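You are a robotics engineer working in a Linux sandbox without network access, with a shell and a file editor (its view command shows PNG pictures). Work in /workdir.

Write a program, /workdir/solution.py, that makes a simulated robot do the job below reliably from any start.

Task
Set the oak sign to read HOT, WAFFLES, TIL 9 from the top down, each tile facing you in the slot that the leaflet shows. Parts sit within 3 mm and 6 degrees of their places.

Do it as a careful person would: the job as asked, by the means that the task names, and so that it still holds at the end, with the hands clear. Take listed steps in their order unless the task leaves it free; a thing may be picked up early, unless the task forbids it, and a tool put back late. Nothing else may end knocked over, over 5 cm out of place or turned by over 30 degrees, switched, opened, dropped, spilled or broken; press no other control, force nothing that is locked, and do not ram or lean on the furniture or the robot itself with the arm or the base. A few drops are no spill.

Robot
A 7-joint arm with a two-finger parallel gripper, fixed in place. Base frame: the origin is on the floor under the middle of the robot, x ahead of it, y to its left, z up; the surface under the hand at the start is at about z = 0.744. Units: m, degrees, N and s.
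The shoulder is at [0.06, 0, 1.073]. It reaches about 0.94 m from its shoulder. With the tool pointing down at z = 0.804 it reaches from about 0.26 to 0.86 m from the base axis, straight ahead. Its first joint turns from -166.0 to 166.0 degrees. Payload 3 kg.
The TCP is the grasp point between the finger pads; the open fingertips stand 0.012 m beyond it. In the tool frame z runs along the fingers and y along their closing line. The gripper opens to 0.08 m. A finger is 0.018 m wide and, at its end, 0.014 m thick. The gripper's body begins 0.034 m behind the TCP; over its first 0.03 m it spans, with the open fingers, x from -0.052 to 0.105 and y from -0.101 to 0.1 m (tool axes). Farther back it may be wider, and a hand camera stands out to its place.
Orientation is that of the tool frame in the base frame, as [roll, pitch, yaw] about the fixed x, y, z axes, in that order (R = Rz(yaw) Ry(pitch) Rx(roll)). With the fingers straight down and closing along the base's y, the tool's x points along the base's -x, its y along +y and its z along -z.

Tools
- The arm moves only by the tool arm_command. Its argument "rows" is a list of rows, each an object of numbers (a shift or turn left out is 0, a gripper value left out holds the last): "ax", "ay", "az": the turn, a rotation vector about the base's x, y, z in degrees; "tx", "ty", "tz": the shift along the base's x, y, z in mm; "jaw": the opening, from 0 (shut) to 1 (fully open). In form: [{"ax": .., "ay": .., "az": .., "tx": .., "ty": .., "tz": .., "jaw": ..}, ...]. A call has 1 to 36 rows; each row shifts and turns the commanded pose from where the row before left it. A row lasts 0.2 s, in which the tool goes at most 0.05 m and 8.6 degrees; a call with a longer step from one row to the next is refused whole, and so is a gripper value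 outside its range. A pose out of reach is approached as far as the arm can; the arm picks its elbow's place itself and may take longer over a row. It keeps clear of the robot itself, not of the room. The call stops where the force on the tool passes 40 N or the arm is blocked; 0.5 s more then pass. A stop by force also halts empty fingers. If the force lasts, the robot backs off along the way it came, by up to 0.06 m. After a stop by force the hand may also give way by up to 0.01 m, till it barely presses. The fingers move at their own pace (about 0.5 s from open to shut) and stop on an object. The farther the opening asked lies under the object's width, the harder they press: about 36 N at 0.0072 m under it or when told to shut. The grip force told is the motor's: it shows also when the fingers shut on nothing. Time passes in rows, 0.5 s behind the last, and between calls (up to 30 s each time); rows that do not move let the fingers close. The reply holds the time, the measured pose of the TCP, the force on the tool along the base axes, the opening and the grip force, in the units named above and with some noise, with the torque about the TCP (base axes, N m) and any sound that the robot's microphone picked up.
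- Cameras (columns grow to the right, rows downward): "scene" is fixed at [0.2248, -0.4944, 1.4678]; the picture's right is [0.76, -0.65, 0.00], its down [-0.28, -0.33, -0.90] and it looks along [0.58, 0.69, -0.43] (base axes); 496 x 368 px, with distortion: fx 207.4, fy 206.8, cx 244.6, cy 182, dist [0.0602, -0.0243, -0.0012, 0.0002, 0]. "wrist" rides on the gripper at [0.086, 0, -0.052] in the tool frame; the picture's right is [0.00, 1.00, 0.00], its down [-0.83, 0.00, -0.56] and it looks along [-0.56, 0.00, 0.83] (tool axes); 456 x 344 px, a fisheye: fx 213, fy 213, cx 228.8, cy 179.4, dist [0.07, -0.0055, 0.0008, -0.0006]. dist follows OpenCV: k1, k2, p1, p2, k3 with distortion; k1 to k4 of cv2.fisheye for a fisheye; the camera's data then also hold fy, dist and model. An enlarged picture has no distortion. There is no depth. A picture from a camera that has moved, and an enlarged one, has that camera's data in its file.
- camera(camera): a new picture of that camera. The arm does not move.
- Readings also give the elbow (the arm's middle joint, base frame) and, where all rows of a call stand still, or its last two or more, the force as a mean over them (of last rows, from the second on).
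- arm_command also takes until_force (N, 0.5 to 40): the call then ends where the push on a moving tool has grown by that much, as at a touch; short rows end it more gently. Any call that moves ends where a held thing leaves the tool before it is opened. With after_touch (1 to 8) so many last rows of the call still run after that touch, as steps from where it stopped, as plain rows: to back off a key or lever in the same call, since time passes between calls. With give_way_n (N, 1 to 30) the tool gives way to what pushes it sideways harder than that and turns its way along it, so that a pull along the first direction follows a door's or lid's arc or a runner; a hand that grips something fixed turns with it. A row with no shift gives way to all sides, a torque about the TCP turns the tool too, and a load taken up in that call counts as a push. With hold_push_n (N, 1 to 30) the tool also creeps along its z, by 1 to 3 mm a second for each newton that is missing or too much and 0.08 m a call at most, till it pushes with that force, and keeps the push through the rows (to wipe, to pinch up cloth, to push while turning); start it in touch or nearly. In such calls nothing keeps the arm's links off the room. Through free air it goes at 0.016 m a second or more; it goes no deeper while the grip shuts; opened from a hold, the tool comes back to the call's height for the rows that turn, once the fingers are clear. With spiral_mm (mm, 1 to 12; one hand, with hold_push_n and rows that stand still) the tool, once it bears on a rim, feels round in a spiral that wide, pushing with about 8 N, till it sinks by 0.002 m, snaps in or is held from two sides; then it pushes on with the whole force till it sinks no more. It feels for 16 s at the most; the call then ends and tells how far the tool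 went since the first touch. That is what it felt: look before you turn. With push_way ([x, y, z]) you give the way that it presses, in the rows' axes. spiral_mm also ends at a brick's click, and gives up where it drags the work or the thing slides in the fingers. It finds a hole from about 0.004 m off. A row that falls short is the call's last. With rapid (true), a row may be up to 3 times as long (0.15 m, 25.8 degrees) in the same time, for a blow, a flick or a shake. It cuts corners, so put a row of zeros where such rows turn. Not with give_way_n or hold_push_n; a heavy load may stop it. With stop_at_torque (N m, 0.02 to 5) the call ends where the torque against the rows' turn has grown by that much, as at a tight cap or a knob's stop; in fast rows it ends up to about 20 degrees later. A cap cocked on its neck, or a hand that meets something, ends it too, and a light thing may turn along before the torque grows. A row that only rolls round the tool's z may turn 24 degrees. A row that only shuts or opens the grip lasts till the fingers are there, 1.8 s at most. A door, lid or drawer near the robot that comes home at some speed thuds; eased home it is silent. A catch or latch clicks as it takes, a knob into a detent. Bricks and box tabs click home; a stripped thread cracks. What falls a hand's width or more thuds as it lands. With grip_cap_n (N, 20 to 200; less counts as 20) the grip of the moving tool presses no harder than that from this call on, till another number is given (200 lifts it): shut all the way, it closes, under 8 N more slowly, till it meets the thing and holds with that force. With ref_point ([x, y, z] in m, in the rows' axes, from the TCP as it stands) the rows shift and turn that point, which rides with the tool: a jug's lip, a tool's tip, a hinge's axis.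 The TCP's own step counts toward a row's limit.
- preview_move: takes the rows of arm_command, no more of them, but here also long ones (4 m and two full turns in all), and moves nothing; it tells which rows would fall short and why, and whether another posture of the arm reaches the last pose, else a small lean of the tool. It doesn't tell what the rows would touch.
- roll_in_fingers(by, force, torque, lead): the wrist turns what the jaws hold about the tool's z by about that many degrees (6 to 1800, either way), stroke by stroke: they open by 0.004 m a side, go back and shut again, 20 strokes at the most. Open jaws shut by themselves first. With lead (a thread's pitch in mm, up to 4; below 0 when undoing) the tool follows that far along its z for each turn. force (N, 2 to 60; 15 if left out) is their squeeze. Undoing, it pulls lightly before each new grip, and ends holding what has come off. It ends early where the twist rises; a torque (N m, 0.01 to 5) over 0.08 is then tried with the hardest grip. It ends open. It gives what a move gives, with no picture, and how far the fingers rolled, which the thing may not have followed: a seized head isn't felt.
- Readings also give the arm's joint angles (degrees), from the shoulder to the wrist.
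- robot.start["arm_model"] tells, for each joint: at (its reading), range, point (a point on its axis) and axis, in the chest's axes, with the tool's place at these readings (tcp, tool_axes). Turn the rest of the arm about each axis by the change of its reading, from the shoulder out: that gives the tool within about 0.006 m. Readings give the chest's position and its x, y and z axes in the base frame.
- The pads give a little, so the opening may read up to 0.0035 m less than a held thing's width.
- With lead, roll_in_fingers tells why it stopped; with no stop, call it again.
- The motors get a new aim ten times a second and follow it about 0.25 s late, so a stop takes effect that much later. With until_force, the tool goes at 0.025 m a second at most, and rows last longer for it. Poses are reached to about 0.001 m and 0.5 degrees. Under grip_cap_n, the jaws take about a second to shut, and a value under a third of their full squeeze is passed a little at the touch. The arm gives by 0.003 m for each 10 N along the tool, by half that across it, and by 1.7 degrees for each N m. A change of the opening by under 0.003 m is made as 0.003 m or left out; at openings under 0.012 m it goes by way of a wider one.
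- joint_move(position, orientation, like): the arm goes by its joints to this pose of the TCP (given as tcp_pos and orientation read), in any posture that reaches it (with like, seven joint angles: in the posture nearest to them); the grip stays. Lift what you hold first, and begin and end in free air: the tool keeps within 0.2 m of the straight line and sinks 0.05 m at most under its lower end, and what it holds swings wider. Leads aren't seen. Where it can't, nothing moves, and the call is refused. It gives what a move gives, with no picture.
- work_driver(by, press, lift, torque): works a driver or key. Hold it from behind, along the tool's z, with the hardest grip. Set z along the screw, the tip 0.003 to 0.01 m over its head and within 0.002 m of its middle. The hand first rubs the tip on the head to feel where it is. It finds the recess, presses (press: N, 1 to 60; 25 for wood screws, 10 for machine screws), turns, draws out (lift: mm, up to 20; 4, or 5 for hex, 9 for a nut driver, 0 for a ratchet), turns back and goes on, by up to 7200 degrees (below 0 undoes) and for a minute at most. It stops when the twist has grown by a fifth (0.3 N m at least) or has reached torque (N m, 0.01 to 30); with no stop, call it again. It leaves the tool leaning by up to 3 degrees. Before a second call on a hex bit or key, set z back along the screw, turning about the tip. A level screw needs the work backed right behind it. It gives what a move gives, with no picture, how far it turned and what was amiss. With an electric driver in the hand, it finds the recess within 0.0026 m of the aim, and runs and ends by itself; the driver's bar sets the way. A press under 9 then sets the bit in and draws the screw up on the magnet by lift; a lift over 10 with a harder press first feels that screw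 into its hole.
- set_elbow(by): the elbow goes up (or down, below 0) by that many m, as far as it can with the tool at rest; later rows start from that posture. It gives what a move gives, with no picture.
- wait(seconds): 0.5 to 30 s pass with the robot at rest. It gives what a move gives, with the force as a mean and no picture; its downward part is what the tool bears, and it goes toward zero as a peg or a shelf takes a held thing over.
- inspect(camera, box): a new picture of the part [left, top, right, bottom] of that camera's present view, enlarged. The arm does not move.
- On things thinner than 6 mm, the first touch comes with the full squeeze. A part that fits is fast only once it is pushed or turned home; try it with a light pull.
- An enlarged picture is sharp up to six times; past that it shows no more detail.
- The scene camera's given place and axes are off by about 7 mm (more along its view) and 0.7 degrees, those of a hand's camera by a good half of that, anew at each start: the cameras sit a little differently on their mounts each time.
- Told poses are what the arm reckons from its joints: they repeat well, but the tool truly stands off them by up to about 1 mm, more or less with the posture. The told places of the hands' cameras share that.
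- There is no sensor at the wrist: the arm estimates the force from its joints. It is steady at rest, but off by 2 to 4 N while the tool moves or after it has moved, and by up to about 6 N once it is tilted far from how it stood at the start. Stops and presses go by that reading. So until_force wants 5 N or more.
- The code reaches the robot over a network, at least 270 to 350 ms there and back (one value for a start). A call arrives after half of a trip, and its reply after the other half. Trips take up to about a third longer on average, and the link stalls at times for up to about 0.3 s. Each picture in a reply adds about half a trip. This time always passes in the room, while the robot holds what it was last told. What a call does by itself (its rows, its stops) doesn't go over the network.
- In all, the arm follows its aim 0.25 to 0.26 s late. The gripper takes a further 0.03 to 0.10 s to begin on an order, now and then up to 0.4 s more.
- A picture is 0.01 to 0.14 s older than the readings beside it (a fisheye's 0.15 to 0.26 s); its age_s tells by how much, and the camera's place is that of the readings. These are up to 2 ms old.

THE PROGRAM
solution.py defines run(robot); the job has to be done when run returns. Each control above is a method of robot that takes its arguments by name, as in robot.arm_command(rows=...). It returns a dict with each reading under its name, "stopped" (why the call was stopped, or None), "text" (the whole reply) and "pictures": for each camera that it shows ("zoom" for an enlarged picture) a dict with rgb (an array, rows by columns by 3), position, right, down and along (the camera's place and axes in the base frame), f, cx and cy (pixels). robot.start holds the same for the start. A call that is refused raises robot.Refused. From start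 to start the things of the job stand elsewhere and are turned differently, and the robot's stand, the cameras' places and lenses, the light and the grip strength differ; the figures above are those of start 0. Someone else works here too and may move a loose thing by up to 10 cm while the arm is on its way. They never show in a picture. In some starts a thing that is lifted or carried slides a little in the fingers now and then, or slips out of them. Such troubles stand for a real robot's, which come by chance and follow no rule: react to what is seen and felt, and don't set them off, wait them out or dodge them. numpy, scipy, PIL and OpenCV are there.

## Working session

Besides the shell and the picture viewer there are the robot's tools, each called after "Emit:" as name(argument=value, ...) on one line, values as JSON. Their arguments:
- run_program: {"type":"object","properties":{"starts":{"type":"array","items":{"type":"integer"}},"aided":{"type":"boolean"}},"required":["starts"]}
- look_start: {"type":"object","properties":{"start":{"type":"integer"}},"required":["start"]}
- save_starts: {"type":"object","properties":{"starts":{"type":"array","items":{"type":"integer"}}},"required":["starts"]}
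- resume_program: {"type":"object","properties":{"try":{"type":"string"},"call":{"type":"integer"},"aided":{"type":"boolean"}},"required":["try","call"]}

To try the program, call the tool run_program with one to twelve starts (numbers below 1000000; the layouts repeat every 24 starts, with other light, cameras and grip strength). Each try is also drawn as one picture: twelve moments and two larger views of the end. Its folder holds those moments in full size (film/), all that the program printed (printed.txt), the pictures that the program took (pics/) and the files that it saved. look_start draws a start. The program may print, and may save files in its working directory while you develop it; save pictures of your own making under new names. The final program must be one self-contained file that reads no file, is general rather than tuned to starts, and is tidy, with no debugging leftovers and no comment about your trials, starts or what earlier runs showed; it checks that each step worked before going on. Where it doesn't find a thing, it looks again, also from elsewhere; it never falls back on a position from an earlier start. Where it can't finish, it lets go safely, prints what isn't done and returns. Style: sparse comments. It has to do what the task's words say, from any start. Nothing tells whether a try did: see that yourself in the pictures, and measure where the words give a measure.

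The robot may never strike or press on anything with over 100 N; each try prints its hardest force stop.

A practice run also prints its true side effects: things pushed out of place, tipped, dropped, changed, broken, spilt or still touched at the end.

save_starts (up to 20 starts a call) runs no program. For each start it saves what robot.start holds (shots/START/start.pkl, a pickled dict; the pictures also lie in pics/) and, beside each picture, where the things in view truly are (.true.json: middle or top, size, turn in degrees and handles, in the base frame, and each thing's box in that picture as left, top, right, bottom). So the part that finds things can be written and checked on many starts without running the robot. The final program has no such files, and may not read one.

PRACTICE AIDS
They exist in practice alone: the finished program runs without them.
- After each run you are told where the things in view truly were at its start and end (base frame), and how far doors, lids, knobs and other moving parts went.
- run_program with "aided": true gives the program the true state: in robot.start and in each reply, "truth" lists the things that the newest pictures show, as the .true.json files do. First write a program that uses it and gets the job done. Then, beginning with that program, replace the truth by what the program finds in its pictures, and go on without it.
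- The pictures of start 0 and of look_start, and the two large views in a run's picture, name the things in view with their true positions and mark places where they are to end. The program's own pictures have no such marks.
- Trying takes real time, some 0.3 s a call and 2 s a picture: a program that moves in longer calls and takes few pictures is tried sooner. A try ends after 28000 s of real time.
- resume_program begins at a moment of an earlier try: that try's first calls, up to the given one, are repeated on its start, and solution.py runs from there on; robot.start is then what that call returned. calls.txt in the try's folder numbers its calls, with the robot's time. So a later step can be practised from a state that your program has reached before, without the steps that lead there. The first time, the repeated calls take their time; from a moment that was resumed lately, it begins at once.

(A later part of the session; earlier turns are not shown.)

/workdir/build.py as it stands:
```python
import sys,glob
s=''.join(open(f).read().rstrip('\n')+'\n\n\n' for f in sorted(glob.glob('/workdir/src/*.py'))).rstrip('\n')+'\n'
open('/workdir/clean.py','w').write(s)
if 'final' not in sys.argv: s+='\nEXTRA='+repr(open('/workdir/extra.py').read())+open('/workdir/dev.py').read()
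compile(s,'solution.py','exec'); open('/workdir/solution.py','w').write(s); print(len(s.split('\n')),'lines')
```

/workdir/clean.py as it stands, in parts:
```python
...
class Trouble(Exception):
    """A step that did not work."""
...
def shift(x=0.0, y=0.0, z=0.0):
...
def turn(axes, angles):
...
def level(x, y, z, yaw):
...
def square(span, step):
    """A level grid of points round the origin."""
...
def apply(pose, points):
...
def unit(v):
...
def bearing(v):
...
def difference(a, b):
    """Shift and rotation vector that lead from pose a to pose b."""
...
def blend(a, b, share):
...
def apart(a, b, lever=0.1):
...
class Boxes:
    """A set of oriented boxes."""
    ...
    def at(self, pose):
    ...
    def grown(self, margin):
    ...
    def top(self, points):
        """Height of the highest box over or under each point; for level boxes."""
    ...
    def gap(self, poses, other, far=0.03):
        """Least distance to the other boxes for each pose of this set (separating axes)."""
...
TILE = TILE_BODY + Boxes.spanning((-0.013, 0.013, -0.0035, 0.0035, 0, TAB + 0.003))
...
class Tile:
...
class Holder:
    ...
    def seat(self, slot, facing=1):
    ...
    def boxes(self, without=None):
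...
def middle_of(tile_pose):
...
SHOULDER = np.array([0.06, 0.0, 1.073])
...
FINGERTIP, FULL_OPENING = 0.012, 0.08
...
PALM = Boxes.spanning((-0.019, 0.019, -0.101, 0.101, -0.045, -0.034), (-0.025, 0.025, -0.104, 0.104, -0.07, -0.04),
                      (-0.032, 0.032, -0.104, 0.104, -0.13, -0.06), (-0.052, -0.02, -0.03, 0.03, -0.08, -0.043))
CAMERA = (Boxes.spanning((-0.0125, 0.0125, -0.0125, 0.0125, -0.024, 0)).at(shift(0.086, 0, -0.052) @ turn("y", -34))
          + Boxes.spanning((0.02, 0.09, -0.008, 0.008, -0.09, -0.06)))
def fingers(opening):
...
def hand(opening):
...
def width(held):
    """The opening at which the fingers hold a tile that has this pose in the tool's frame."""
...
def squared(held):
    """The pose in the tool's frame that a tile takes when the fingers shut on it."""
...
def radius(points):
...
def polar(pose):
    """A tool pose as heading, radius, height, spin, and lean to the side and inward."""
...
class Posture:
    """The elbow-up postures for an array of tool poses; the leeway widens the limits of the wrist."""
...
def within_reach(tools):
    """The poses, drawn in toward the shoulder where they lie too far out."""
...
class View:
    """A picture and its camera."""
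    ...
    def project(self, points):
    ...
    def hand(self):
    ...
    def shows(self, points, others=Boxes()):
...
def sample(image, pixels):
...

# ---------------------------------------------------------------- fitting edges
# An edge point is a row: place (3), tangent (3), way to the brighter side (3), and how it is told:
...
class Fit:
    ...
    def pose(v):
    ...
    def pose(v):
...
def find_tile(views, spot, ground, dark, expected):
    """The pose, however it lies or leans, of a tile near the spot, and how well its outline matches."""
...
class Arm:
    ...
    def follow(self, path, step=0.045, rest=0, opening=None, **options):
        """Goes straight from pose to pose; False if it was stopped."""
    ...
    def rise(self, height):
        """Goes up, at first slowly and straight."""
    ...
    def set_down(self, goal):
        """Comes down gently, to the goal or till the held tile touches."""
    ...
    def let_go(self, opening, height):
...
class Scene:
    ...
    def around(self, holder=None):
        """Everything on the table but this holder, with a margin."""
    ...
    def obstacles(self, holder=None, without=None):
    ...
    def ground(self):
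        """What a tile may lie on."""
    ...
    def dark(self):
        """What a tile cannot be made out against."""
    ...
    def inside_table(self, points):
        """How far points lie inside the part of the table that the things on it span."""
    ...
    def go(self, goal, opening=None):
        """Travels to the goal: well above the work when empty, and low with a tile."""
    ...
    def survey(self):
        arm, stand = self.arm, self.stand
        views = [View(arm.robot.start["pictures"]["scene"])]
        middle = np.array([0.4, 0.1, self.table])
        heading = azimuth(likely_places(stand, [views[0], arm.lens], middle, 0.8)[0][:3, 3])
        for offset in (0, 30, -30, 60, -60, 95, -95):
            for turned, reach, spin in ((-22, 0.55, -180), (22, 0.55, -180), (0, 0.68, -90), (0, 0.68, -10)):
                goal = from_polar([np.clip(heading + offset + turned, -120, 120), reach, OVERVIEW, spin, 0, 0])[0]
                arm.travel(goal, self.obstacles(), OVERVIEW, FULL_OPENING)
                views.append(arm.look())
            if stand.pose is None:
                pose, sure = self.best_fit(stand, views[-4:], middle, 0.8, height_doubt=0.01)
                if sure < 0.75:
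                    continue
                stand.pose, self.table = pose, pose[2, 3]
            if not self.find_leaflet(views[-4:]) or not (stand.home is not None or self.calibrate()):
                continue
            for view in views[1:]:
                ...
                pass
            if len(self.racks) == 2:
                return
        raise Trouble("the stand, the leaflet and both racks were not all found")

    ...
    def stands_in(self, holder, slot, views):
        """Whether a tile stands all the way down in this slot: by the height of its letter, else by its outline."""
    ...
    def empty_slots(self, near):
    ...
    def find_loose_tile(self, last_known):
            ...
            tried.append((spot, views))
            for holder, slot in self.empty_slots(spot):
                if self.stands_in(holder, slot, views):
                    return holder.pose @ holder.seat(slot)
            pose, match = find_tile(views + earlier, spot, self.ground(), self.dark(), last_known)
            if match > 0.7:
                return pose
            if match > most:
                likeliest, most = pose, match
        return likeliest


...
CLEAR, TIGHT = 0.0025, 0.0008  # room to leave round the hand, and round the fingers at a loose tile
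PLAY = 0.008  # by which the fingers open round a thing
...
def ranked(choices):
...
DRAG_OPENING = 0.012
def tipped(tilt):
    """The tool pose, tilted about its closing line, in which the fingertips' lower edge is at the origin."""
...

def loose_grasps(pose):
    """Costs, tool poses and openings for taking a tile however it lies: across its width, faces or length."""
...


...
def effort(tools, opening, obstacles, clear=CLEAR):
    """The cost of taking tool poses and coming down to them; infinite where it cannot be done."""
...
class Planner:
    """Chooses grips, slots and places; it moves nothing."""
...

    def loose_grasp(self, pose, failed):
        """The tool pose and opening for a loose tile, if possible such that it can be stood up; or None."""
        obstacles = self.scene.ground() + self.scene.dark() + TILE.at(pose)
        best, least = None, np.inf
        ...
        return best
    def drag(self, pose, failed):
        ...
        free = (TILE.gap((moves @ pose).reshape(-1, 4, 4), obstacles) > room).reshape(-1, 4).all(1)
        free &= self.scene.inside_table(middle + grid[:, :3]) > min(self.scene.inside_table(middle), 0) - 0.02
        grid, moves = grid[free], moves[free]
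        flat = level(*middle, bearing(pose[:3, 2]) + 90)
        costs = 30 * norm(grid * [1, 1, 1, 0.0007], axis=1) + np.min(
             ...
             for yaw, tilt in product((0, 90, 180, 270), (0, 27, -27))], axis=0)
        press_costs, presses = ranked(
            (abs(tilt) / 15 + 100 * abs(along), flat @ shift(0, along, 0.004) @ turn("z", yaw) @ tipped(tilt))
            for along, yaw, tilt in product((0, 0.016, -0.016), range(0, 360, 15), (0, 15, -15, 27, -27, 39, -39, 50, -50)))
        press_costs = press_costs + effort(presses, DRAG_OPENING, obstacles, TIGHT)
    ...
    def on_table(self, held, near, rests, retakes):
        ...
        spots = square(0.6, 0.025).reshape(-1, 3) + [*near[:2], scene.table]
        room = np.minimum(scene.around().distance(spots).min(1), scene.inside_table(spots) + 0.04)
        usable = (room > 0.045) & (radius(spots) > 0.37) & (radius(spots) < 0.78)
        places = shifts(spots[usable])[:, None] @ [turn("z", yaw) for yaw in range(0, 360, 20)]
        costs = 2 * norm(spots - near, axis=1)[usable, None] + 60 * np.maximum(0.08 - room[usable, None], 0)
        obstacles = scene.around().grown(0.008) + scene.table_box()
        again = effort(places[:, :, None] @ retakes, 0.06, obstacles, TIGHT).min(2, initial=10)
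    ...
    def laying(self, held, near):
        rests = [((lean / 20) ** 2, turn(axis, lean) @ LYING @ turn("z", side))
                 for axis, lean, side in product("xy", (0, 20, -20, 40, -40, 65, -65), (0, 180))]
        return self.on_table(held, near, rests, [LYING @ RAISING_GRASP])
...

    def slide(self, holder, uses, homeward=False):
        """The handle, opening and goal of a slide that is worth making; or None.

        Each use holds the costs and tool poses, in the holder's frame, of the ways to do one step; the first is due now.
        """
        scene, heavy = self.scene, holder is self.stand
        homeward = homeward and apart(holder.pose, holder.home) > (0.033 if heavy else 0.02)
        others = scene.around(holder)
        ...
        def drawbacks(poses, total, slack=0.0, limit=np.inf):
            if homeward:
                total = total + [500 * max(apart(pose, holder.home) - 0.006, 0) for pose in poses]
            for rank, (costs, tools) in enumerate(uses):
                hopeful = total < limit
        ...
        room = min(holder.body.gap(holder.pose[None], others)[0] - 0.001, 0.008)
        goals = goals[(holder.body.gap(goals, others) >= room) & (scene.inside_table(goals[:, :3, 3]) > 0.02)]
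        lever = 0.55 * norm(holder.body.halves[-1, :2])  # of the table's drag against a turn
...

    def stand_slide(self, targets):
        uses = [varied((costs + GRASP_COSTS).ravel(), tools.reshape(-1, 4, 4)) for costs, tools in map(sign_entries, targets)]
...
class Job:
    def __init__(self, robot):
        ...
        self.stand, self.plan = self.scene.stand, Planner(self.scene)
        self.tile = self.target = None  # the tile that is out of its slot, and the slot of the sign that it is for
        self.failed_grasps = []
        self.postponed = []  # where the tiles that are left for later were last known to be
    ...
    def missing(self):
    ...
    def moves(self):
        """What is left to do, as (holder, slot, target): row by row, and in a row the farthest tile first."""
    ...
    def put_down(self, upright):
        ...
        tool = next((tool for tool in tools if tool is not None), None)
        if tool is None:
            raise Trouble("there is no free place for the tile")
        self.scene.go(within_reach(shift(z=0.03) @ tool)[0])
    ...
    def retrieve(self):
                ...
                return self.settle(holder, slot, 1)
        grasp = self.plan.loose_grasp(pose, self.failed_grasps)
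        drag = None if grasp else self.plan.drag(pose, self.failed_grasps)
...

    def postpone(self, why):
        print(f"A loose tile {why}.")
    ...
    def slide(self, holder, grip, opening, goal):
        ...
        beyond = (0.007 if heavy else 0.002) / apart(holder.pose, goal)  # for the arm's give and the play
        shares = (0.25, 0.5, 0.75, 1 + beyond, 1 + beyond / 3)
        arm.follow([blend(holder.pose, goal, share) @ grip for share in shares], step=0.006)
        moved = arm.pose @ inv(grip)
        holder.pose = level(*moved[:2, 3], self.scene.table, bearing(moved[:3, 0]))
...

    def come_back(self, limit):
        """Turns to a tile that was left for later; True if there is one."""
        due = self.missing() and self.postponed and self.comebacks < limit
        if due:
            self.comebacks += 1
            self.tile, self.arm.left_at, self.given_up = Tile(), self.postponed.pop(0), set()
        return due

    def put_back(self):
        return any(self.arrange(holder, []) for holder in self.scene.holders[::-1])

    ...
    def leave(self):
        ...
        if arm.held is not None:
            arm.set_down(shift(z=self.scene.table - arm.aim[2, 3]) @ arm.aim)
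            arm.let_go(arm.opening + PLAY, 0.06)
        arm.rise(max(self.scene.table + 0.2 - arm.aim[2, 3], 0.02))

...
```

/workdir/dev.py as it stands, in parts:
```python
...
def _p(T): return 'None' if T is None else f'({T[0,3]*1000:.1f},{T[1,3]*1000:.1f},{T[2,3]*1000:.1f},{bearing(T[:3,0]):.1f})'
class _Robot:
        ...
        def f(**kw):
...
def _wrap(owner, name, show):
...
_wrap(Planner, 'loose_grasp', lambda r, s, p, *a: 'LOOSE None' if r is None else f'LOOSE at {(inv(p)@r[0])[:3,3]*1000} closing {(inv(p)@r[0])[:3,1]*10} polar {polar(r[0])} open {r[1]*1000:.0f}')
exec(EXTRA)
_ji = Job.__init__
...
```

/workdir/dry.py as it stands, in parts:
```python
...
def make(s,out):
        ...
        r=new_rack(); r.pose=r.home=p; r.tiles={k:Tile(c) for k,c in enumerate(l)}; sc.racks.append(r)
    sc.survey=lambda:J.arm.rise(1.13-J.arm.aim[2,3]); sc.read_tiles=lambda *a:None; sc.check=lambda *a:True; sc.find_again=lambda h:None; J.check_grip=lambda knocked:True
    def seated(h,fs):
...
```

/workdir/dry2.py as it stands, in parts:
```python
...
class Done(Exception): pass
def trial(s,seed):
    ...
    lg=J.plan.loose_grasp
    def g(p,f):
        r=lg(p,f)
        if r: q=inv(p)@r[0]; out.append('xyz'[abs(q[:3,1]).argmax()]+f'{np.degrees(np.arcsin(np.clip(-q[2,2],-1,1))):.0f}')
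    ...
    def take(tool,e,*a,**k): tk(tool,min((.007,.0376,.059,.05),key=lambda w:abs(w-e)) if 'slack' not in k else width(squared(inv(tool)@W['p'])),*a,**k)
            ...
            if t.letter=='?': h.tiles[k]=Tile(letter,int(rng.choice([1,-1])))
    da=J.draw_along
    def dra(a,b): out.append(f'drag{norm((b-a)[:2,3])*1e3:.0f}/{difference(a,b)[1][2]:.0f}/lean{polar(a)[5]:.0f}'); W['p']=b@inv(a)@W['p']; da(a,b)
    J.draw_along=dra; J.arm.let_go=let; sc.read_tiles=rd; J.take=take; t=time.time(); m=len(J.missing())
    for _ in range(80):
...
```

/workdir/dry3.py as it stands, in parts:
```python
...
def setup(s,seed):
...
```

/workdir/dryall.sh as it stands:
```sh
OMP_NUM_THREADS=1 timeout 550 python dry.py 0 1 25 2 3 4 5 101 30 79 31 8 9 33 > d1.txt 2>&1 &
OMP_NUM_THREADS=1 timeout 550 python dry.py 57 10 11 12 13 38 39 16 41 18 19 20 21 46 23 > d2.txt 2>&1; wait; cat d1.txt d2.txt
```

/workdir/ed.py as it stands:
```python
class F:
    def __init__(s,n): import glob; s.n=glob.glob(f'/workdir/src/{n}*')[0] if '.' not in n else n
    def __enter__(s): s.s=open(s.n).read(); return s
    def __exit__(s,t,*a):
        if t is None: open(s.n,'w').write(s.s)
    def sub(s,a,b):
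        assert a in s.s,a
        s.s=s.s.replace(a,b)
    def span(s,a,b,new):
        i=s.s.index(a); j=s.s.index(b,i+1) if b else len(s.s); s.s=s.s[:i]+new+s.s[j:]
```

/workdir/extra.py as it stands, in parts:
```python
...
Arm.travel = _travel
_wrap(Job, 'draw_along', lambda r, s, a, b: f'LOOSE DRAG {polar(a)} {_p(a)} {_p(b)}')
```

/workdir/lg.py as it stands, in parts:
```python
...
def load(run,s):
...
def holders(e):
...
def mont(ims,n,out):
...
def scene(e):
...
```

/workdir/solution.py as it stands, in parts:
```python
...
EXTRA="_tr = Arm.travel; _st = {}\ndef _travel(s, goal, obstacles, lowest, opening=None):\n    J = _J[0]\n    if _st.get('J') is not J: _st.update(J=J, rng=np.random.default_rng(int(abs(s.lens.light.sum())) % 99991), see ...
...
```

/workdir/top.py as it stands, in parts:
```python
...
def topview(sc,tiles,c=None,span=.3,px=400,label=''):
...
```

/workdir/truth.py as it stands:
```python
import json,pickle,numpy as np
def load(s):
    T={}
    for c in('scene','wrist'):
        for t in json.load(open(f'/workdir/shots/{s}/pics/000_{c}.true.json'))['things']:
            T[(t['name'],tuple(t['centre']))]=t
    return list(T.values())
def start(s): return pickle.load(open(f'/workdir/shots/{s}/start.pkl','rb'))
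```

```bash
cd /workdir && python - <<'E'
from ed import F
with F('e') as f:
    f.sub("(0, 15, -15, 27, -27, 39, -39, 50, -50)))", "(0, 15, -15, 27, -27, 39, -39)))")
    f.sub('''def loose_grasps(pose):''', '''def over(pose):
    """A level frame at a lying tile's middle, with y along the tile."""
    return level(*middle_of(pose), bearing(pose[:3, 2]) + 90)


def flat_grasps(pose, yaws):
    return np.array([over(pose) @ level(0, 0, -0.001, yaw) @ tipped(tilt) for yaw in yaws for tilt in (0, 27, -27)])


def loose_grasps(pose):''')
    f.span("        flat = level(*middle, bearing(pose[:3, 2]) + 90)", "        press_costs, presses = ranked(", '''        costs = 30 * norm(grid * [1, 1, 1, 0.0007], axis=1) + np.hstack(
            [3 * abs(tools[:, 2, 0]) + effort(moves[:, :1] @ tools, opening, obstacles.grown([0.003, 0.003, 0]), TIGHT)
             for tools, opening in ((flat_grasps(pose, (90, 270)), 0.05), (flat_grasps(pose, (0, 180)), 0.07))]).min(1)
''')
    f.sub("""flat @ shift(0, along, 0.004) @ turn("z", yaw) @ tipped(tilt))""", """over(pose) @ level(0, along, 0.004, yaw) @ tipped(tilt))""")
    f.sub("(0, 20, -20, 40, -40, 65, -65), (0, 180))", "(0, 20, -20, 40, -40, 65, -65, 85, -85), (0, 180))")
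    f.sub("def slide(self, holder, uses, homeward=False):", "def slide(self, holder, uses, homeward=False, room_for=None):")
    f.sub("""the first is due now.
""", """the first is due now.
        Room is made for one of the tool poses in room_for.
""")
    f.sub("> (0.033 if heavy else 0.02)", "> 0.022")
    f.sub("[500 * max(apart(pose, holder.home) - 0.006, 0) for pose in poses]\n", """[800 * max(apart(pose, holder.home) - 0.006, 0) for pose in poses]
            if room_for is not None:
                gaps = [hand(0.07).gap(inv(poses) @ tool, holder.boxes().grown([0.02, 0.02, 0])) for tool in room_for]
                total = total + 40 * (np.max(gaps, axis=0) < CLEAR)
""")
    f.sub("""    def stand_slide(self""", """    def slide_away(self, holder, pose):
        \"\"\"A slide that leaves room for the hand at a loose tile; or None.\"\"\"
        tools = flat_grasps(pose, (0, 90, 180, 270))
        tools = tools[np.isfinite(effort(tools, FULL_OPENING, self.scene.around(holder), TIGHT))]
        carries_it = holder.body.at(holder.pose).top(middle_of(pose)) > 0
        return None if carries_it or len(tools) == 0 else self.slide(holder, [], room_for=tools)

    def stand_slide(self""")
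    f.sub("""        costs = 2 * norm(spots - near, axis=1)[usable, None] + 60 * np.maximum(0.08 - room[usable, None], 0)
""", """        costs = (2 * norm(spots - near, axis=1) + 60 * np.maximum(0.08 - room, 0) + 20 * np.maximum(radius(spots) - 0.65, 0))[usable, None]
""")
with F('d') as f:
    f.span("            for holder, slot in self.empty_slots(spot):", "            if match > most:", """            pose, match = find_tile(views + earlier, spot, self.ground(), self.dark(), last_known)
            for holder, slot in self.empty_slots(spot):
                if match < 0.73 and self.stands_in(holder, slot, views):
                    return holder.pose @ holder.seat(slot)
            if match > (0.6 if spot is near else 0.7):
                return pose
""")
with F('f') as f:
    f.span("        grasp = self.plan.loose_grasp(pose", "    def postpone(self", '''        helps = [self.draw_along, self.make_room][::1 if len(self.attempts) < 3 else -1]
        if len(self.attempts) > 15 or not any(way(pose) for way in [self.pick_up, *helps]):
            scene.strays.append(pose)
            self.postpone("cannot be picked up as things stand")
        return None

    def pick_up(self, pose):
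        arm, grasp = self.arm, self.plan.loose_grasp(pose, self.attempts)
        if grasp is None:
            return False
        tool, opening = grasp
        self.attempts.append(tool)
        self.scene.go(within_reach(shift(z=0.06) @ tool)[0], opening)
        self.take(tool, width(inv(tool) @ pose), slack=0.03)
        arm.held = squared(inv(arm.pose) @ pose)
        arm.rise(0.04)
        return True

    def draw_along(self, pose):
        arm, drag = self.arm, self.plan.drag(pose, self.attempts)
        if drag is None:
            return False
        press, goal = drag
        self.attempts.append(press)
        self.scene.go(within_reach(shift(z=0.04) @ press)[0], DRAG_OPENING)
        arm.follow([shift(z=0.015) @ press, shift(z=-0.003) @ press], step=0.004, until_force=8)
        down = shift(z=arm.pose[2, 3] - press[2, 3] - 0.002)
        arm.follow([down @ press, down @ goal], step=0.005)
        arm.left_at = arm.pose @ inv(press) @ pose
        arm.rise(0.06)
        return True

    def make_room(self, pose):
        self.scene.strays.append(pose)
        for holder in self.scene.holders[::-1]:
            slide = self.plan.slide_away(holder, pose)
            if slide:
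                self.attempts.append(holder.pose @ slide[0])
                self.slide(holder, *slide)
                return True
        return False

''')
    f.sub("failed_grasps", "attempts")
    f.sub("        self.attempts = []\n        self.postponed", "        self.attempts = []  # tool poses in which that tile has been tried\n        self.postponed")
    f.sub("""        arm.follow([blend(holder.pose, goal, share) @ grip for share in shares], step=0.006)
""", """        relief = shift(z=0.002 * heavy)  # takes some of the weight off the table
        arm.follow([relief @ blend(holder.pose, goal, share) @ grip for share in shares], step=0.006)
""")
    f.sub("shares = (0.25,", "shares = (0, 0.25,")
    f.span("    def come_back(self", "    def put_back(self", '''    def come_back(self, limit):
        """Turns to a tile that was left for later or has gone missing; True if there is one."""
        due = self.comebacks < limit and (self.missing() if self.postponed else set(self.missing()) - self.given_up)
        if due:
            self.comebacks += 1
            self.tile, self.given_up = Tile(), set()
            self.arm.left_at = self.postponed.pop(0) if self.postponed else self.stand.pose @ shift(z=0.2)
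        return bool(due)

''')
    f.span("        if tool is None:\n            raise Trouble(\"there is no free place", "        self.target = None\n        arm.let_go", '''        if tool is not None:
            self.scene.go(within_reach(shift(z=0.03) @ tool)[0])
        self.release(tool)

    def release(self, tool=None):
        """Lets the held tile go at this tool pose, or on whatever lies under it."""
        arm = self.arm
        arm.set_down(shift(z=self.scene.table - arm.aim[2, 3]) @ arm.aim if tool is None else shift(z=0.0005) @ tool)
''')
    f.sub("""            arm.set_down(shift(z=self.scene.table - arm.aim[2, 3]) @ arm.aim)
            arm.let_go(arm.opening + PLAY, 0.06)
""", """            self.release()
""")
with F('extra_drop.py') as f:
    f.sub("_wrap(Job, 'draw_along', lambda r, s, a, b: f'LOOSE DRAG {polar(a)} {_p(a)} {_p(b)}')\n","")
with F('dev.py') as f:
    f.sub("exec(EXTRA)","_wrap(Planner, 'drag', lambda r, *a: 'LOOSE DRAG None' if r is None else f'LOOSE DRAG {polar(r[0])} {_p(r[0])} {_p(r[1])}')\n_wrap(Job, 'make_room', lambda r, *a: f'LOOSE ROOM {r}')\nexec(EXTRA)")
with F('dry2.py') as f:
    f.span("    da=J.draw_along","J.arm.let_go=let", '''    da=J.plan.drag
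    def dra(p,f):
        r=da(p,f)
        if r: a,b=r; out.append(f'drag{norm((b-a)[:2,3])*1e3:.0f}/{difference(a,b)[1][2]:.0f}/lean{polar(a)[5]:.0f}'); W['p']=b@inv(a)@W['p']
        return r
    J.plan.drag=dra; ''')
E
cp extra_drop.py extra.py; python build.py; cat > t16.py <<'E'
from lg import *
for i,(s,n,sc,T) in enumerate(pickle.load(open('stuck.pkl','rb'))):
    pl=Planner(sc); t=time.time(); o=[i,s,n,'grasp',pl.loose_grasp(T,[]) is not None,'drag',pl.drag(T,[]) is not None]
    sc.strays=[T]
    for h in sc.holders[::-1]:
        r=pl.slide_away(h,T)
        if r:
            o+=[h.name,np.round(norm((r[2]-h.pose)[:2,3])*1e3),np.round(difference(h.pose,r[2])[1][2])]; h.pose=r[2]; sc.strays=[]; o+=['then',pl.loose_grasp(T,[]) is not None]; break
    print(*o,f'{time.time()-t:.0f}s')
E
python t16.py
```

```text
2052 lines
0 0 76 grasp False drag False stand 48.0 27.0 then True 2s
1 0 457 grasp False drag False stand 48.0 27.0 then True 2s
2 4 250 grasp False drag False rack 81.0 -0.0 then True 1s
3 4 431 grasp False drag False rack 85.0 0.0 then True 1s
4 12 176 grasp False drag False 1s
5 12 468 grasp False drag False 3s
6 12 486 grasp False drag False 1s
7 12 600 grasp False drag False 1s
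8 12 789 grasp False drag False stand 73.0 27.0 then True 4s
9 16 429 grasp False drag False 1s
10 16 702 grasp False drag False 1s
11 30 246 grasp False drag False 1s
12 30 432 grasp False drag False 3s
13 30 565 grasp False drag False 1s
14 30 628 grasp False drag False 1s
15 30 634 grasp False drag True 1s
16 30 800 grasp False drag False stand 111.0 27.0 then True 2s
```

```bash
cd /workdir && python - <<'E'
from ed import F
with F('e') as f:
    f.sub("def slide_away(self, holder, pose):", "def slide_away(self, holder, pose, opening):")
    f.sub("""tools = flat_grasps(pose, (0, 90, 180, 270))
        tools = tools[np.isfinite(effort(tools, FULL_OPENING,""", """tools = flat_grasps(pose, range(0, 360, 30 if opening == DRAG_OPENING else 90))
        tools = tools[np.isfinite(effort(tools, opening,""")
with F('f') as f:
    f.sub("""        for holder in self.scene.holders[::-1]:
            slide = self.plan.slide_away(holder, pose)""", """        for opening, holder in product((FULL_OPENING, DRAG_OPENING), self.scene.holders[::-1]):
            slide = self.plan.slide_away(holder, pose, opening)""")
with F('t16.py') as f:
    f.sub("for h in sc.holders[::-1]:","for op,h in product((FULL_OPENING,DRAG_OPENING),sc.holders[::-1]):"); f.sub("slide_away(h,T)","slide_away(h,T,op)"); f.sub("is not None]; break","is not None,pl.drag(T,[]) is not None]; break")
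E
python build.py; python t16.py;  grep -vE "   mv|  fit |fit_slip|joint_move|stands_in|set_elbow" runs/022_start12/out.txt | grep -A22 "TESTDROP I" | cut -c1-170
```

```text
2052 lines
0 0 76 grasp False drag False stand 48.0 27.0 then True True 5s
1 0 457 grasp False drag False stand 48.0 27.0 then True True 5s
2 4 250 grasp False drag False rack 81.0 -0.0 then True True 3s
3 4 431 grasp False drag False rack 85.0 0.0 then True True 3s
4 12 176 grasp False drag False 1s
5 12 468 grasp False drag False 3s
6 12 486 grasp False drag False 1s
7 12 600 grasp False drag False 1s
8 12 789 grasp False drag False stand 73.0 27.0 then True True 7s
9 16 429 grasp False drag False 1s
10 16 702 grasp False drag False 1s
11 30 246 grasp False drag False 1s
12 30 432 grasp False drag False 3s
13 30 565 grasp False drag False 1s
14 30 628 grasp False drag False 1s
15 30 634 grasp False drag True 1s
16 30 800 grasp False drag False stand 111.0 27.0 then True True 3s
[363] TROUBLE TESTDROP I [ 739.2 -228.3  940. ]
[364] NOTE ['heard: thud']
[365] TROUBLE in insert a tile slipped out of the fingers
[371] dark_spots LOOSE [[ 749.6 -166.8  772.6] [ 721.6 -246.8  752.5] [ 741.6  -66.8  814.6]] 0.1s
[378] find_tile LOOSE [ 753.4 -163.3  778.4] normal [ 9.7 -2.3  0. ] up [2.3 9.7 0. ] 0.65 1.6s
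[384] find_tile LOOSE [ 688.1 -270.6  775.3] normal [ 4.9 -8.5  2. ] up [-8.7 -4.8  0.9] 0.33 1.5s
[392] find_tile LOOSE [ 753.7 -122.4  818.2] normal [ 9.6 -2.7 -0. ] up [ 2.1  7.6 -6.1] 0.49 1.3s
[399] dark_spots LOOSE [[ 749.6 -166.8  772.6] [ 717.6 -246.8  752.5] [ 637.6 -110.8  752.5] [ 653.6  -46.8  752.5] [ 625.6 -162.8  752.5]] 1.0s
[406] find_tile LOOSE [ 754.  -161.5  783.3] normal [-9.7  2.3 -0.3] up [2.2 9.6 2. ] 0.64 2.5s
[412] find_tile LOOSE [ 692.1 -275.   776.2] normal [-4.4  8.9  1.3] up [9.  4.4 0.2] 0.36 2.3s
[418] find_tile LOOSE [ 645.4 -109.   757.8] normal [-9.6  2.7 -0.7] up [2.4 9.3 2.8] 0.36 1.3s
[424] find_tile LOOSE [666.4  -7.6 766.7] normal [-8.5  2.9 -4.4] up [2.8 9.6 1. ] 0.44 1.3s
[430] find_tile LOOSE [ 621.2 -173.8  763. ] normal [ 9.  -2.2  3.8] up [ 2.6  9.6 -0.5] 0.32 1.3s
[436] dark_spots LOOSE [[ 753.6 -162.8  772.6] [ 717.6 -246.8  752.5] [ 633.6 -126.8  752.5] [ 653.6  -50.8  752.5] [ 673.6   37.2  752.5]] 1.7s
[442] find_tile LOOSE [ 737.8 -223.8  907.1] normal [-10.   -0.9   0.2] up [ -0.2  -0.  -10. ] 0.03 2.2s
[448] find_tile LOOSE [672.   -0.2 761.8] normal [ 9.3 -2.7  2.7] up [-3.  -9.5  0.7] 0.47 2.6s
[454] find_tile LOOSE [684.9  54.9 763.7] normal [ 8.8 -2.6  4.1] up [-3.2 -9.4  0.9] 0.32 1.3s
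[461] dark_spots LOOSE [[ 753.6 -162.8  772.6] [ 717.6 -246.8  752.5] [ 633.6 -122.8  752.5] [ 653.6  -42.8  752.5] [ 673.6   41.2  752.5]] 2.8s
[468] find_tile LOOSE [662.7 -20.2 757.2] normal [-8.4  2.3 -4.9] up [2.1 9.7 1.1] 0.48 2.3s
[468] loose_grasp LOOSE None 0.4s
[474] find_tile LOOSE [813.6 120.4 743. ] normal [  0.   0. -10.] up [3.4 9.4 0. ] 0.68 1.3s
[480] dark_spots LOOSE [[812.2 116.7 752.5] [752.2  16.7 814.6] [728.2 132.7 752.5] [816.2 168.7 752.5] [652.2 -47.3 752.5]] 0.1s
[486] find_tile LOOSE [817.4 130.8 743. ] normal [  0.  -0. -10.] up [-3.4 -9.4  0. ] 0.76 2.3s
```

```bash
cd /workdir && python - <<'E'
from lg import *
C=pickle.load(open('stuck.pkl','rb')); sc=C[5][2]; T=C[7][3]; pl=Planner(sc)
print(apply(inv(sc.stand.pose),middle_of(T))*1e3, list(sc.stand.tiles))
ob=sc.ground()+sc.dark()+TILE.at(T)
for costs,tools,op in loose_grasps(T):
    P=Posture(tools); g1=(PALM+CAMERA).gap(tools,ob); g2=fingers(op).gap(tools,ob)
    ok=(g1>.0025)&(g2>.0008)
    if ok.any(): print(round(op*1e3),ok.sum(),(ok&P.possible).sum(),P.stretch[ok].min().round(3),np.round([polar(t)[3:] for t in tools[ok][:3]]).tolist())
E
```

```text
[-90.43 -39.06  38.84] [4, 2, 3, 11, 9, 8, 12, 13, 10, 19, 17, 15]
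```

```bash
cd /workdir && python - <<'E'
from lg import *
C=pickle.load(open('stuck.pkl','rb')); sc=C[5][2]; T=C[7][3]; pl=Planner(sc)
ob=sc.ground()+sc.dark()+TILE.at(T)
for costs,tools,op in loose_grasps(T):
    if op<.06: continue
    P=Posture(tools); g1=(PALM+CAMERA).gap(tools,ob); g2=fingers(op).gap(tools,ob); k=np.minimum(g1,g2).argmax()
    t=inv(sc.stand.pose)@tools[k]
    print(round(op*1e3),g1[k]*1e3,g2[k]*1e3,t[:3,3]*1e3,t[:3,2],[round(Boxes(f,h).gap(tools[k:k+1],ob)[0]*1e3) for f,h in zip((PALM+CAMERA).frames,(PALM+CAMERA).halves)])
E
```

```text
71 4.739472041101263 0.6520485918076885 [-92.93 -39.14  45.76] [-0.01  0.26 -0.97] [7, 6, 5, 15, 10, 5]
64 4.739472041101263 0.7708747812001093 [-92.93 -39.14  45.76] [-0.01  0.26 -0.97] [7, 6, 5, 15, 10, 5]
71 -0.5846386029325703 0.6520485918076885 [-92.93 -39.14  57.76] [-0.01  0.26 -0.97] [11, 6, 16, -1, 30, 30]
64 -0.5846386029325703 0.7708747812001093 [-92.93 -39.14  57.76] [-0.01  0.26 -0.97] [11, 6, 16, -1, 30, 30]
70 -14.859552592813943 -15.450028477308948 [-92.93 -39.14  53.62] [-0.15  0.43 -0.89] [-12, -15, 5, 16, 30, 20]
63 -12.215822971123314 -14.256082071543226 [-92.93 -39.14  58.62] [-0.15  0.43 -0.89] [-12, -10, 9, 21, 30, 25]
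70 -14.859549354550042 -15.450028477308948 [-92.93 -39.14  53.62] [-0.15  0.43 -0.89] [-12, -15, 5, 0, 30, 30]
63 -12.215822971123314 -14.256082071543226 [-92.93 -39.14  58.62] [-0.15  0.43 -0.89] [-12, -10, 9, 5, 30, 30]
70 -8.147821887687936 -8.23439206153418 [-92.93 -39.14  50.84] [-0.  0. -1.] [0, -6, 2, 27, -8, -1]
63 -6.115247100613393 -7.266466499224925 [-92.93 -39.14  55.84] [-0.  0. -1.] [0, -6, 7, 30, -6, -1]
70 -10.157910594303557 -8.234392061534173 [-92.93 -39.14  55.84] [-0.  0. -1.] [0, -6, 7, -10, 30, 30]
63 -6.4334516263942 -9.956458755123354 [-92.93 -39.14  52.76] [ 0.07  0.25 -0.97] [9, 5, 11, -6, 30, 30]
```

```bash
cd /workdir && python - <<'E'
from ed import F
with F('e') as f:
    f.sub("def loose_grasp(self, pose, failed):", "def loose_grasp(self, pose, failed, slack):")
    f.sub("obstacles = self.scene.ground() + self.scene.dark() + TILE.at(pose)", "obstacles = self.scene.ground() + self.scene.dark().grown(-slack) + TILE.at(pose)")
with F('f') as f:
    f.sub("""        if len(self.attempts) > 15 or not any(way(pose) for way in [self.pick_up, *helps]):""", """        ways = [self.pick_up, *helps, partial(self.pick_up, slack=0.002)]
        if len(self.attempts) > 15 or not any(way(pose) for way in ways):""")
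    f.sub("def pick_up(self, pose):", "def pick_up(self, pose, slack=0.0):")
    f.sub("loose_grasp(pose, self.attempts)", "loose_grasp(pose, self.attempts, slack)")
with F('dry2.py') as f:
    f.sub("def g(p,f):\n        r=lg(p,f)","def g(p,*f):\n        r=lg(p,*f)")
with F('t16.py') as f: f.sub("loose_grasp(T,[])","loose_grasp(T,[],0)")
E
echo "" > extra.py; python build.py; export OMP_NUM_THREADS=1; (timeout 560 python dry2.py 3 > /tmp/e1.txt 2>&1 & timeout 560 python dry2.py 2 > /tmp/e2.txt 2>&1; wait); cat /tmp/e1.txt /tmp/e2.txt | grep -E "loose|drag|rror|File|\[" | cut -c1-200;  cat /tmp/e1.txt /tmp/e2.txt | wc -l
```

```text
2053 lines
25 3025 left 13  r=0.63 z=22 x0 FLAT x27 UP(r0.48 lean -15,61) y90 (park rack4) [1:62/0] O cpu 4
30 3030 left 8  r=0.81 z=3 drag40/15/lean-21 z-0 FLAT z-0 FLAT z-0 FLAT x0 FLAT z-0 FLAT x0 FLAT z0 FLAT z-5 FLAT z0 FLAT z-0 FLAT x0 FLAT x27 UP(r0.46 lean 47,-42) y90 (park rack0) S cpu 12
8 3008 left 12  r=0.49 z=3 drag45/0/lean0 x0 FLAT x27 UP(r0.52 lean 52,-35) y90 (park rack4) O cpu 5
11 3011 left 13  r=0.75 z=3 [S:61/27] x15 UP(r0.47 lean 75,-1) y90 (park rack4) T cpu 4
41 3041 left 13  r=0.85 z=3 drag39/-45/lean-27 z0 FLAT x27 UP(r0.38 lean 63,-7) x63 UP(r0.64 lean -9,26) y90 (park rack4) H cpu 4
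19 3019 left 13  r=0.67 z=22 drag14/0/lean-0 z-0 FLAT x27 UP(r0.48 lean 63,-8) y90 (park rack4) T cpu 4
101 2101 left 6  r=0.56 z=3 [S:48/-27] z-0 FLAT x27 UP(r0.44 lean 60,18) y90 (park rack1) E cpu 6
33 2033 left 13  r=0.84 z=3 [2:157/0] x-27 FLAT x27 UP(r0.70 lean 63,1) y90 (park rack4) T cpu 4
10 2010 left 11 FAIL r=0.93 z=3 A loose tile cannot be picked up as things stand. L W F A S+16 E F 9 T I cpu 8
11 2011 left 10  r=0.84 z=3 drag72/15/lean-34 x0 FLAT x27 UP(r0.48 lean 63,0) y90 (park rack4) F cpu 4
39 2039 left 13  r=0.62 z=22 drag89/-30/lean0 x27 UP(r0.43 lean 47,-42) y90 (park rack4) H cpu 4
16 2016 left 3  r=0.74 z=22 x27 UP(r0.59 lean 60,-20) y90 (park rack2) [2:62/21] T cpu 2
23 2023 left 7  r=0.64 z=22 drag20/15/lean8 x0 FLAT x27 UP(r0.43 lean 63,5) y90 (park rack0) S cpu 4
56
```

```bash
cd /workdir && python - <<'E'
from ed import F
with F('e') as f:
    f.sub("spots = square(0.6, 0.025).reshape(-1, 3) + [*near[:2], scene.table]", "spots = square(0.8, 0.025).reshape(-1, 3) + [*SHOULDER[:2], scene.table]")
E
python build.py; python - <<'E'
from dry2 import *
from dry3 import setup,topview
trial(30,3030)
J,T=setup(30,3030); print(J.scene.on_table)
im=topview(J.scene,[T],c=np.array([.45,.4,0]),span=.6,px=500); mont([im],1,'a.png')
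E
```

```text
2053 lines
30 3030 left 8  r=0.81 z=3 drag40/15/lean-21 z-0 FLAT z-0 FLAT z-0 FLAT z-0 FLAT z0 FLAT z-0 FLAT x-14 FLAT x-15 FLAT x0 FLAT x0 FLAT x0 FLAT x26 UP(r0.42 lean 53,-34) x75 UP(r0.76 lean 15,2) y90 (park rack5) [2:47/-21] S cpu 12
[array([0.02, 0.55, 1.08])]
```

View /workdir/pics/a.png

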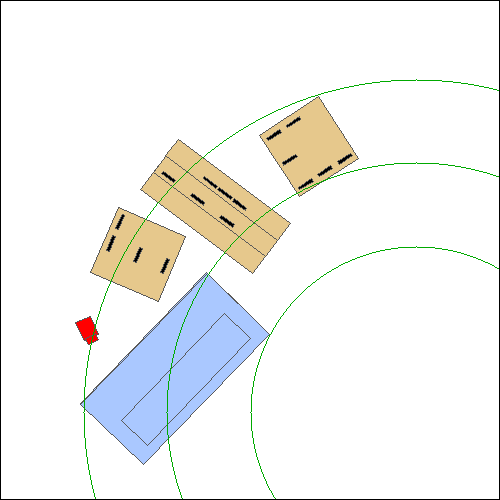

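```bash
cd /workdir && python - <<'E'
from lg import *
import truth
ims=[]
for s in (30,3,4,5,13,16,18,19,20,21,41,46):
    st=truth.start(s); ims.append(cv2.resize(np.asarray(st['pictures']['scene']['rgb']),(372,276)))
mont(ims,4,'a.png')
E
```

```text
(no output)
```

View /workdir/pics/a.png

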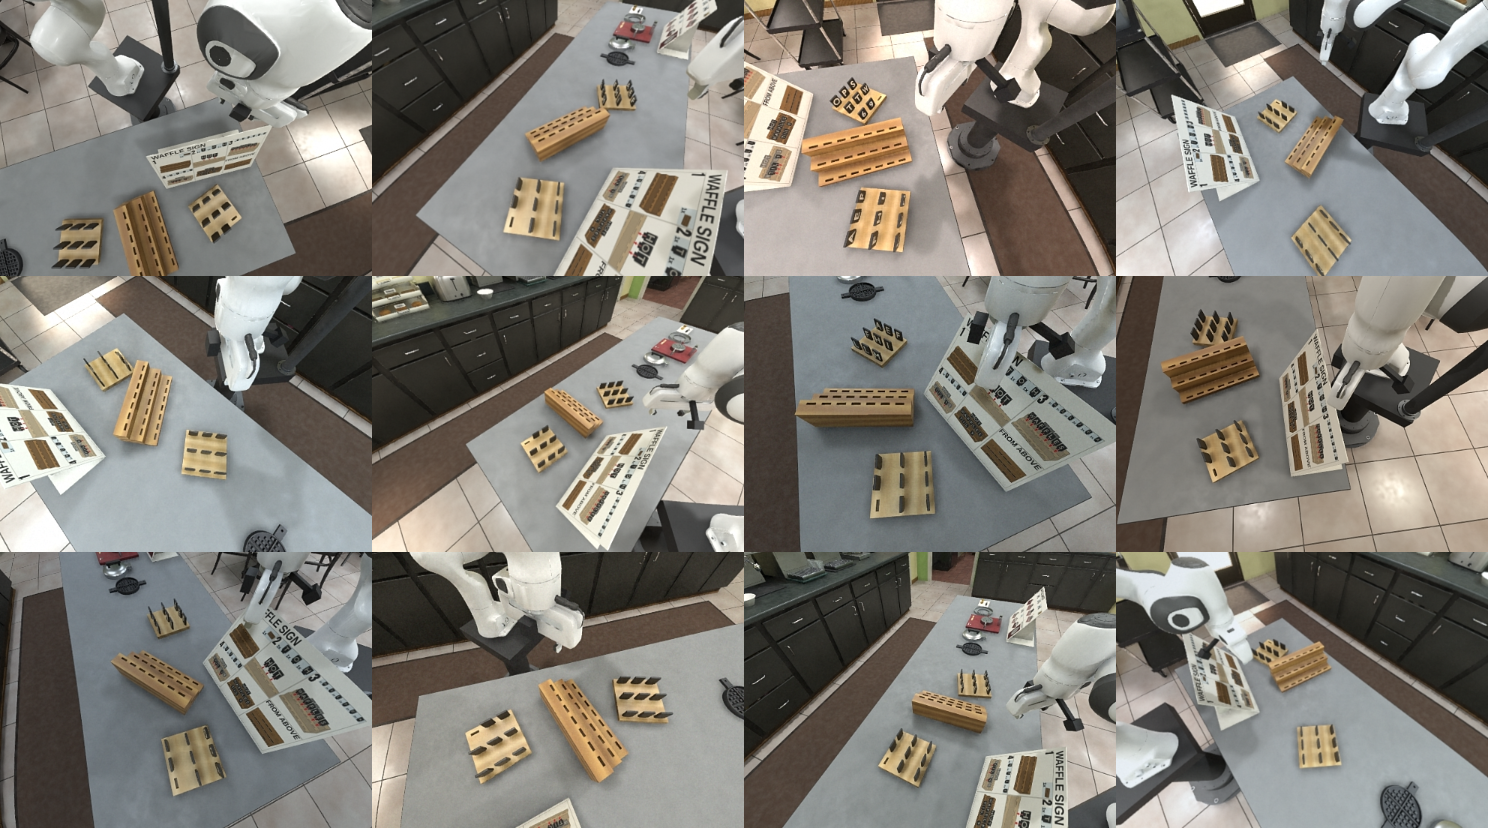

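```bash
cd /workdir && python - <<'E'
from ed import F
with F('b') as f:
    f.sub('''# ---------------------------------------------------------------- fitting edges''', '''def table_top(views, middle, things):
    """Points round the middle that have the table's colour from all sides."""
    points = square(0.5, 0.0125) + middle
    near = norm(points - middle, axis=-1)
    votes = np.zeros(near.shape)
    for view in views:
        shown = view.shows(points, things.grown(0.008)) & (near < 0.5)
        colour = np.stack([sample(np.log(view.rgb[..., k] + 10), view.project(points)) for k in (0, 2)], -1)
        if (shown & (near < 0.25)).sum() > 100:
            colour -= np.median(colour[shown & (near < 0.25)], axis=0)
            votes += shown * np.where((np.ptp(colour, axis=-1) < 0.06) & (abs(colour[..., 0]) < 0.3), 1, -2)
    return points[cv2.erode(np.uint8(votes > 1), np.ones((5, 5))) > 0]


# ---------------------------------------------------------------- fitting edges''')
with F('d') as f:
    f.sub("""            if len(self.racks) == 2:
""", """            if len(self.racks) == 2:
                self.on_table = np.r_[self.on_table, table_top(views[1:], stand.pose[:3, 3], self.around())]
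""")
E
python build.py; cat > t17.py <<'E'
from lg import *
import sys,truth
ims=[]
for d in sorted(glob.glob(f'runs/{int(sys.argv[1]):03d}_start*')):
    s=int(d.split('start')[1]); L=load(int(sys.argv[1]),s); V=[view(e) for e in L.values() if e[1]=='camera' and e[2][1]=='survey']
    e=next(e for e in L.values() if len(e[4]['holders'])==3); sc=scene(e)
    for v in V: v.camera=v.tool@e[4]['mount']
    P=table_top(V,sc.stand.pose[:3,3],sc.around()); v=View(truth.start(s)['pictures']['scene']); im=np.array(v.picture['rgb'])
    for p in v.project(P): cv2.circle(im,tuple(np.int32(p).tolist()),0,(0,255,0))
    ims.append(cv2.resize(im,(372,276),interpolation=cv2.INTER_AREA)); del L
mont(ims,4,'a.png')
E
python t17.py 22
```

```text
2068 lines
```

View /workdir/pics/a.png

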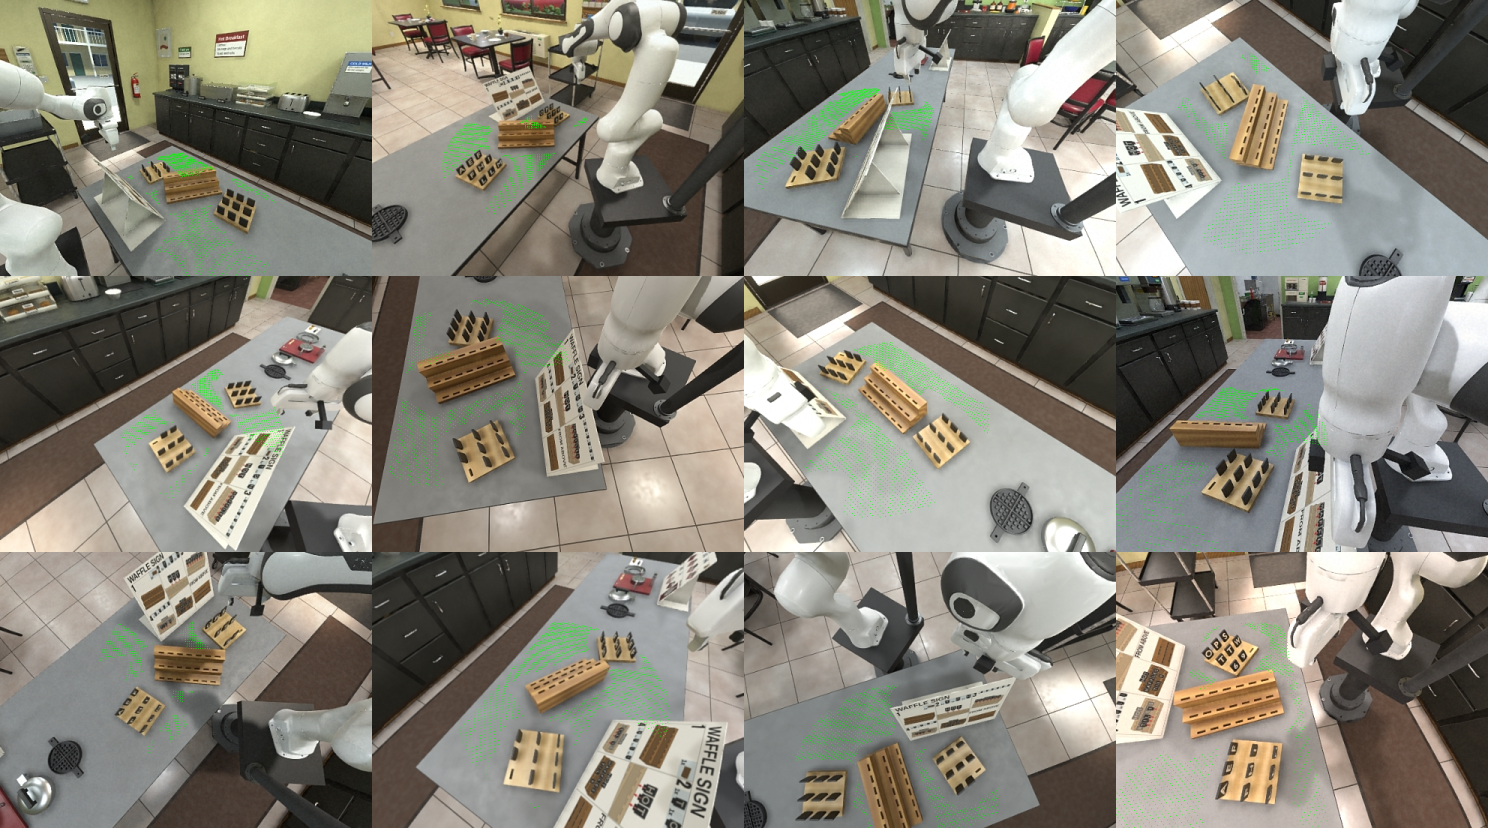

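```bash
cd /workdir && python - <<'E'
from ed import F
with F('e') as f:
    f.sub("scene.inside_table(spots) + 0.04)", "scene.inside_table(spots) + 0.005)")
    f.sub("scene.inside_table(goals[:, :3, 3]) > 0.02)", "scene.inside_table(goals[:, :3, 3]) > 0.06)")
    f.sub("min(self.scene.inside_table(middle), 0) - 0.02", "min(self.scene.inside_table(middle) - 0.01, 0.01)")
with F('dry.py') as f:
    f.sub("    sc.survey=lambda","    g=square(.4,.05).reshape(-1,3); g=g[norm(g,axis=1)<.41]+S[:3,3]; sc.on_table=np.r_[sc.on_table,g[(g[:,:2]@unit(S[:2,3])>.4)&(radius(g)<.95)]]\n    sc.survey=lambda")
E
python build.py; sh dryall.sh | sed -E 's/ [A-Z9] / /g; s/ [A-Z9] / /g' | cut -c1-130
```

```text
2068 lines
0 [1:120/0] L W [1:121/0] | missing [] off [0, 0, 0] 381s cpu 12
1 A F L | missing [] off [0, 0, 0] 288s cpu 7
25 A L L | missing [] off [0, 0, 0] 287s cpu 7
2 [1:128/0] L F [1:129/0] | missing [] off [0, 0, 0] 395s cpu 10
3 [S:54/0] [2:54/21] L S T [2:55/-21] [S:56/0] | missing [] off [2, 0, 0] 365s cpu 14
4 [S:61/0] [1:109/0] E S T [1:110/-0] [S:64/0] | missing [] off [2, 0, 0] 350s cpu 13
5 [1:109/0] A S L [1:110/-0] | missing [] off [0, 0, 0] 347s cpu 9
101 [S:103/0] [2:101/0] W A T [2:101/0] [S:106/-0] | missing [] off [2, 0, 0] 387s cpu 15
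30 [S:65/0] [2:117/0] [1:75/0] W E [2:47/-21] [1:76/0] [2:139/0] [S:67/0] | missing [] off [2, 0, 49] 419s cpu 18
79 The or its slot is out of reach. The or its slot is out of reach. The or its slot is out of reach. The or its slot is out of re
31 A S+16 I | missing [] off [0, 0, 0] 310s cpu 7
8 [1:87/0] L F [1:88/-0] | missing [] off [0, 0, 0] 348s cpu 11
9 A S L | missing [] off [0, 0, 0] 317s cpu 8
33 [S:87/0] [1:75/0] L S 9 [1:76/0] [S:90/-0] | missing [] off [2, 0, 0] 419s cpu 13
57 [1:54/0] A L L [1:55/-0] | missing [] off [0, 0, 0] 346s cpu 12
10 L S+16 L | missing [] off [0, 0, 0] 404s cpu 7
11 [1:76/0] [2:30/0] W A [1:77/0] [2:31/0] | missing [] off [0, 0, 0] 412s cpu 11
12 [S:49/-18] [2:30/-21] L E L [2:30/21] [S:51/19] | missing [] off [2, 0, 0] 361s cpu 11
13 S A I | missing [] off [0, 0, 0] 297s cpu 7
38 [S:85/0] [1:81/0] L E 9 [1:81/-0] [S:87/0] | missing [] off [2, 0, 0] 369s cpu 15
39 W-16 F L | missing [] off [0, 0, 0] 356s cpu 7
16 [S:48/-27] [2:62/-21] [1:47/0] W S+23 A [2:62/21] [1:48/0] [S:50/28] | missing [] off [2, 0, 0] 433s cpu 14
41 [S:65/0] [2:75/0] [1:67/0] F E T [2:76/0] [1:68/0] [S:67/0] | missing [] off [2, 0, 0] 407s cpu 14
18 [S:24/-27] [2:76/0] T+16 [1:81/0] F S+23 L [2:77/0] [1:81/0] [S:25/28] | missing [] off [2, 0, 0] 433s cpu 12
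19 [1:85/0] [2:47/0] F W-16 S [1:86/0] [2:48/0] | missing [] off [0, 0, 0] 379s cpu 12
20 L S L | missing [] off [0, 0, 0] 336s cpu 7
21 [1:90/0] A F I [1:91/-0] | missing [] off [0, 0, 0] 323s cpu 9
46 [S:80/-0] O-23 S 9 [S:83/-0] | missing [] off [2, 0, 0] 487s cpu 12
23 [S:85/0] L S 9 [S:87/-0] | missing [] off [2, 0, 0] 390s cpu 10
```

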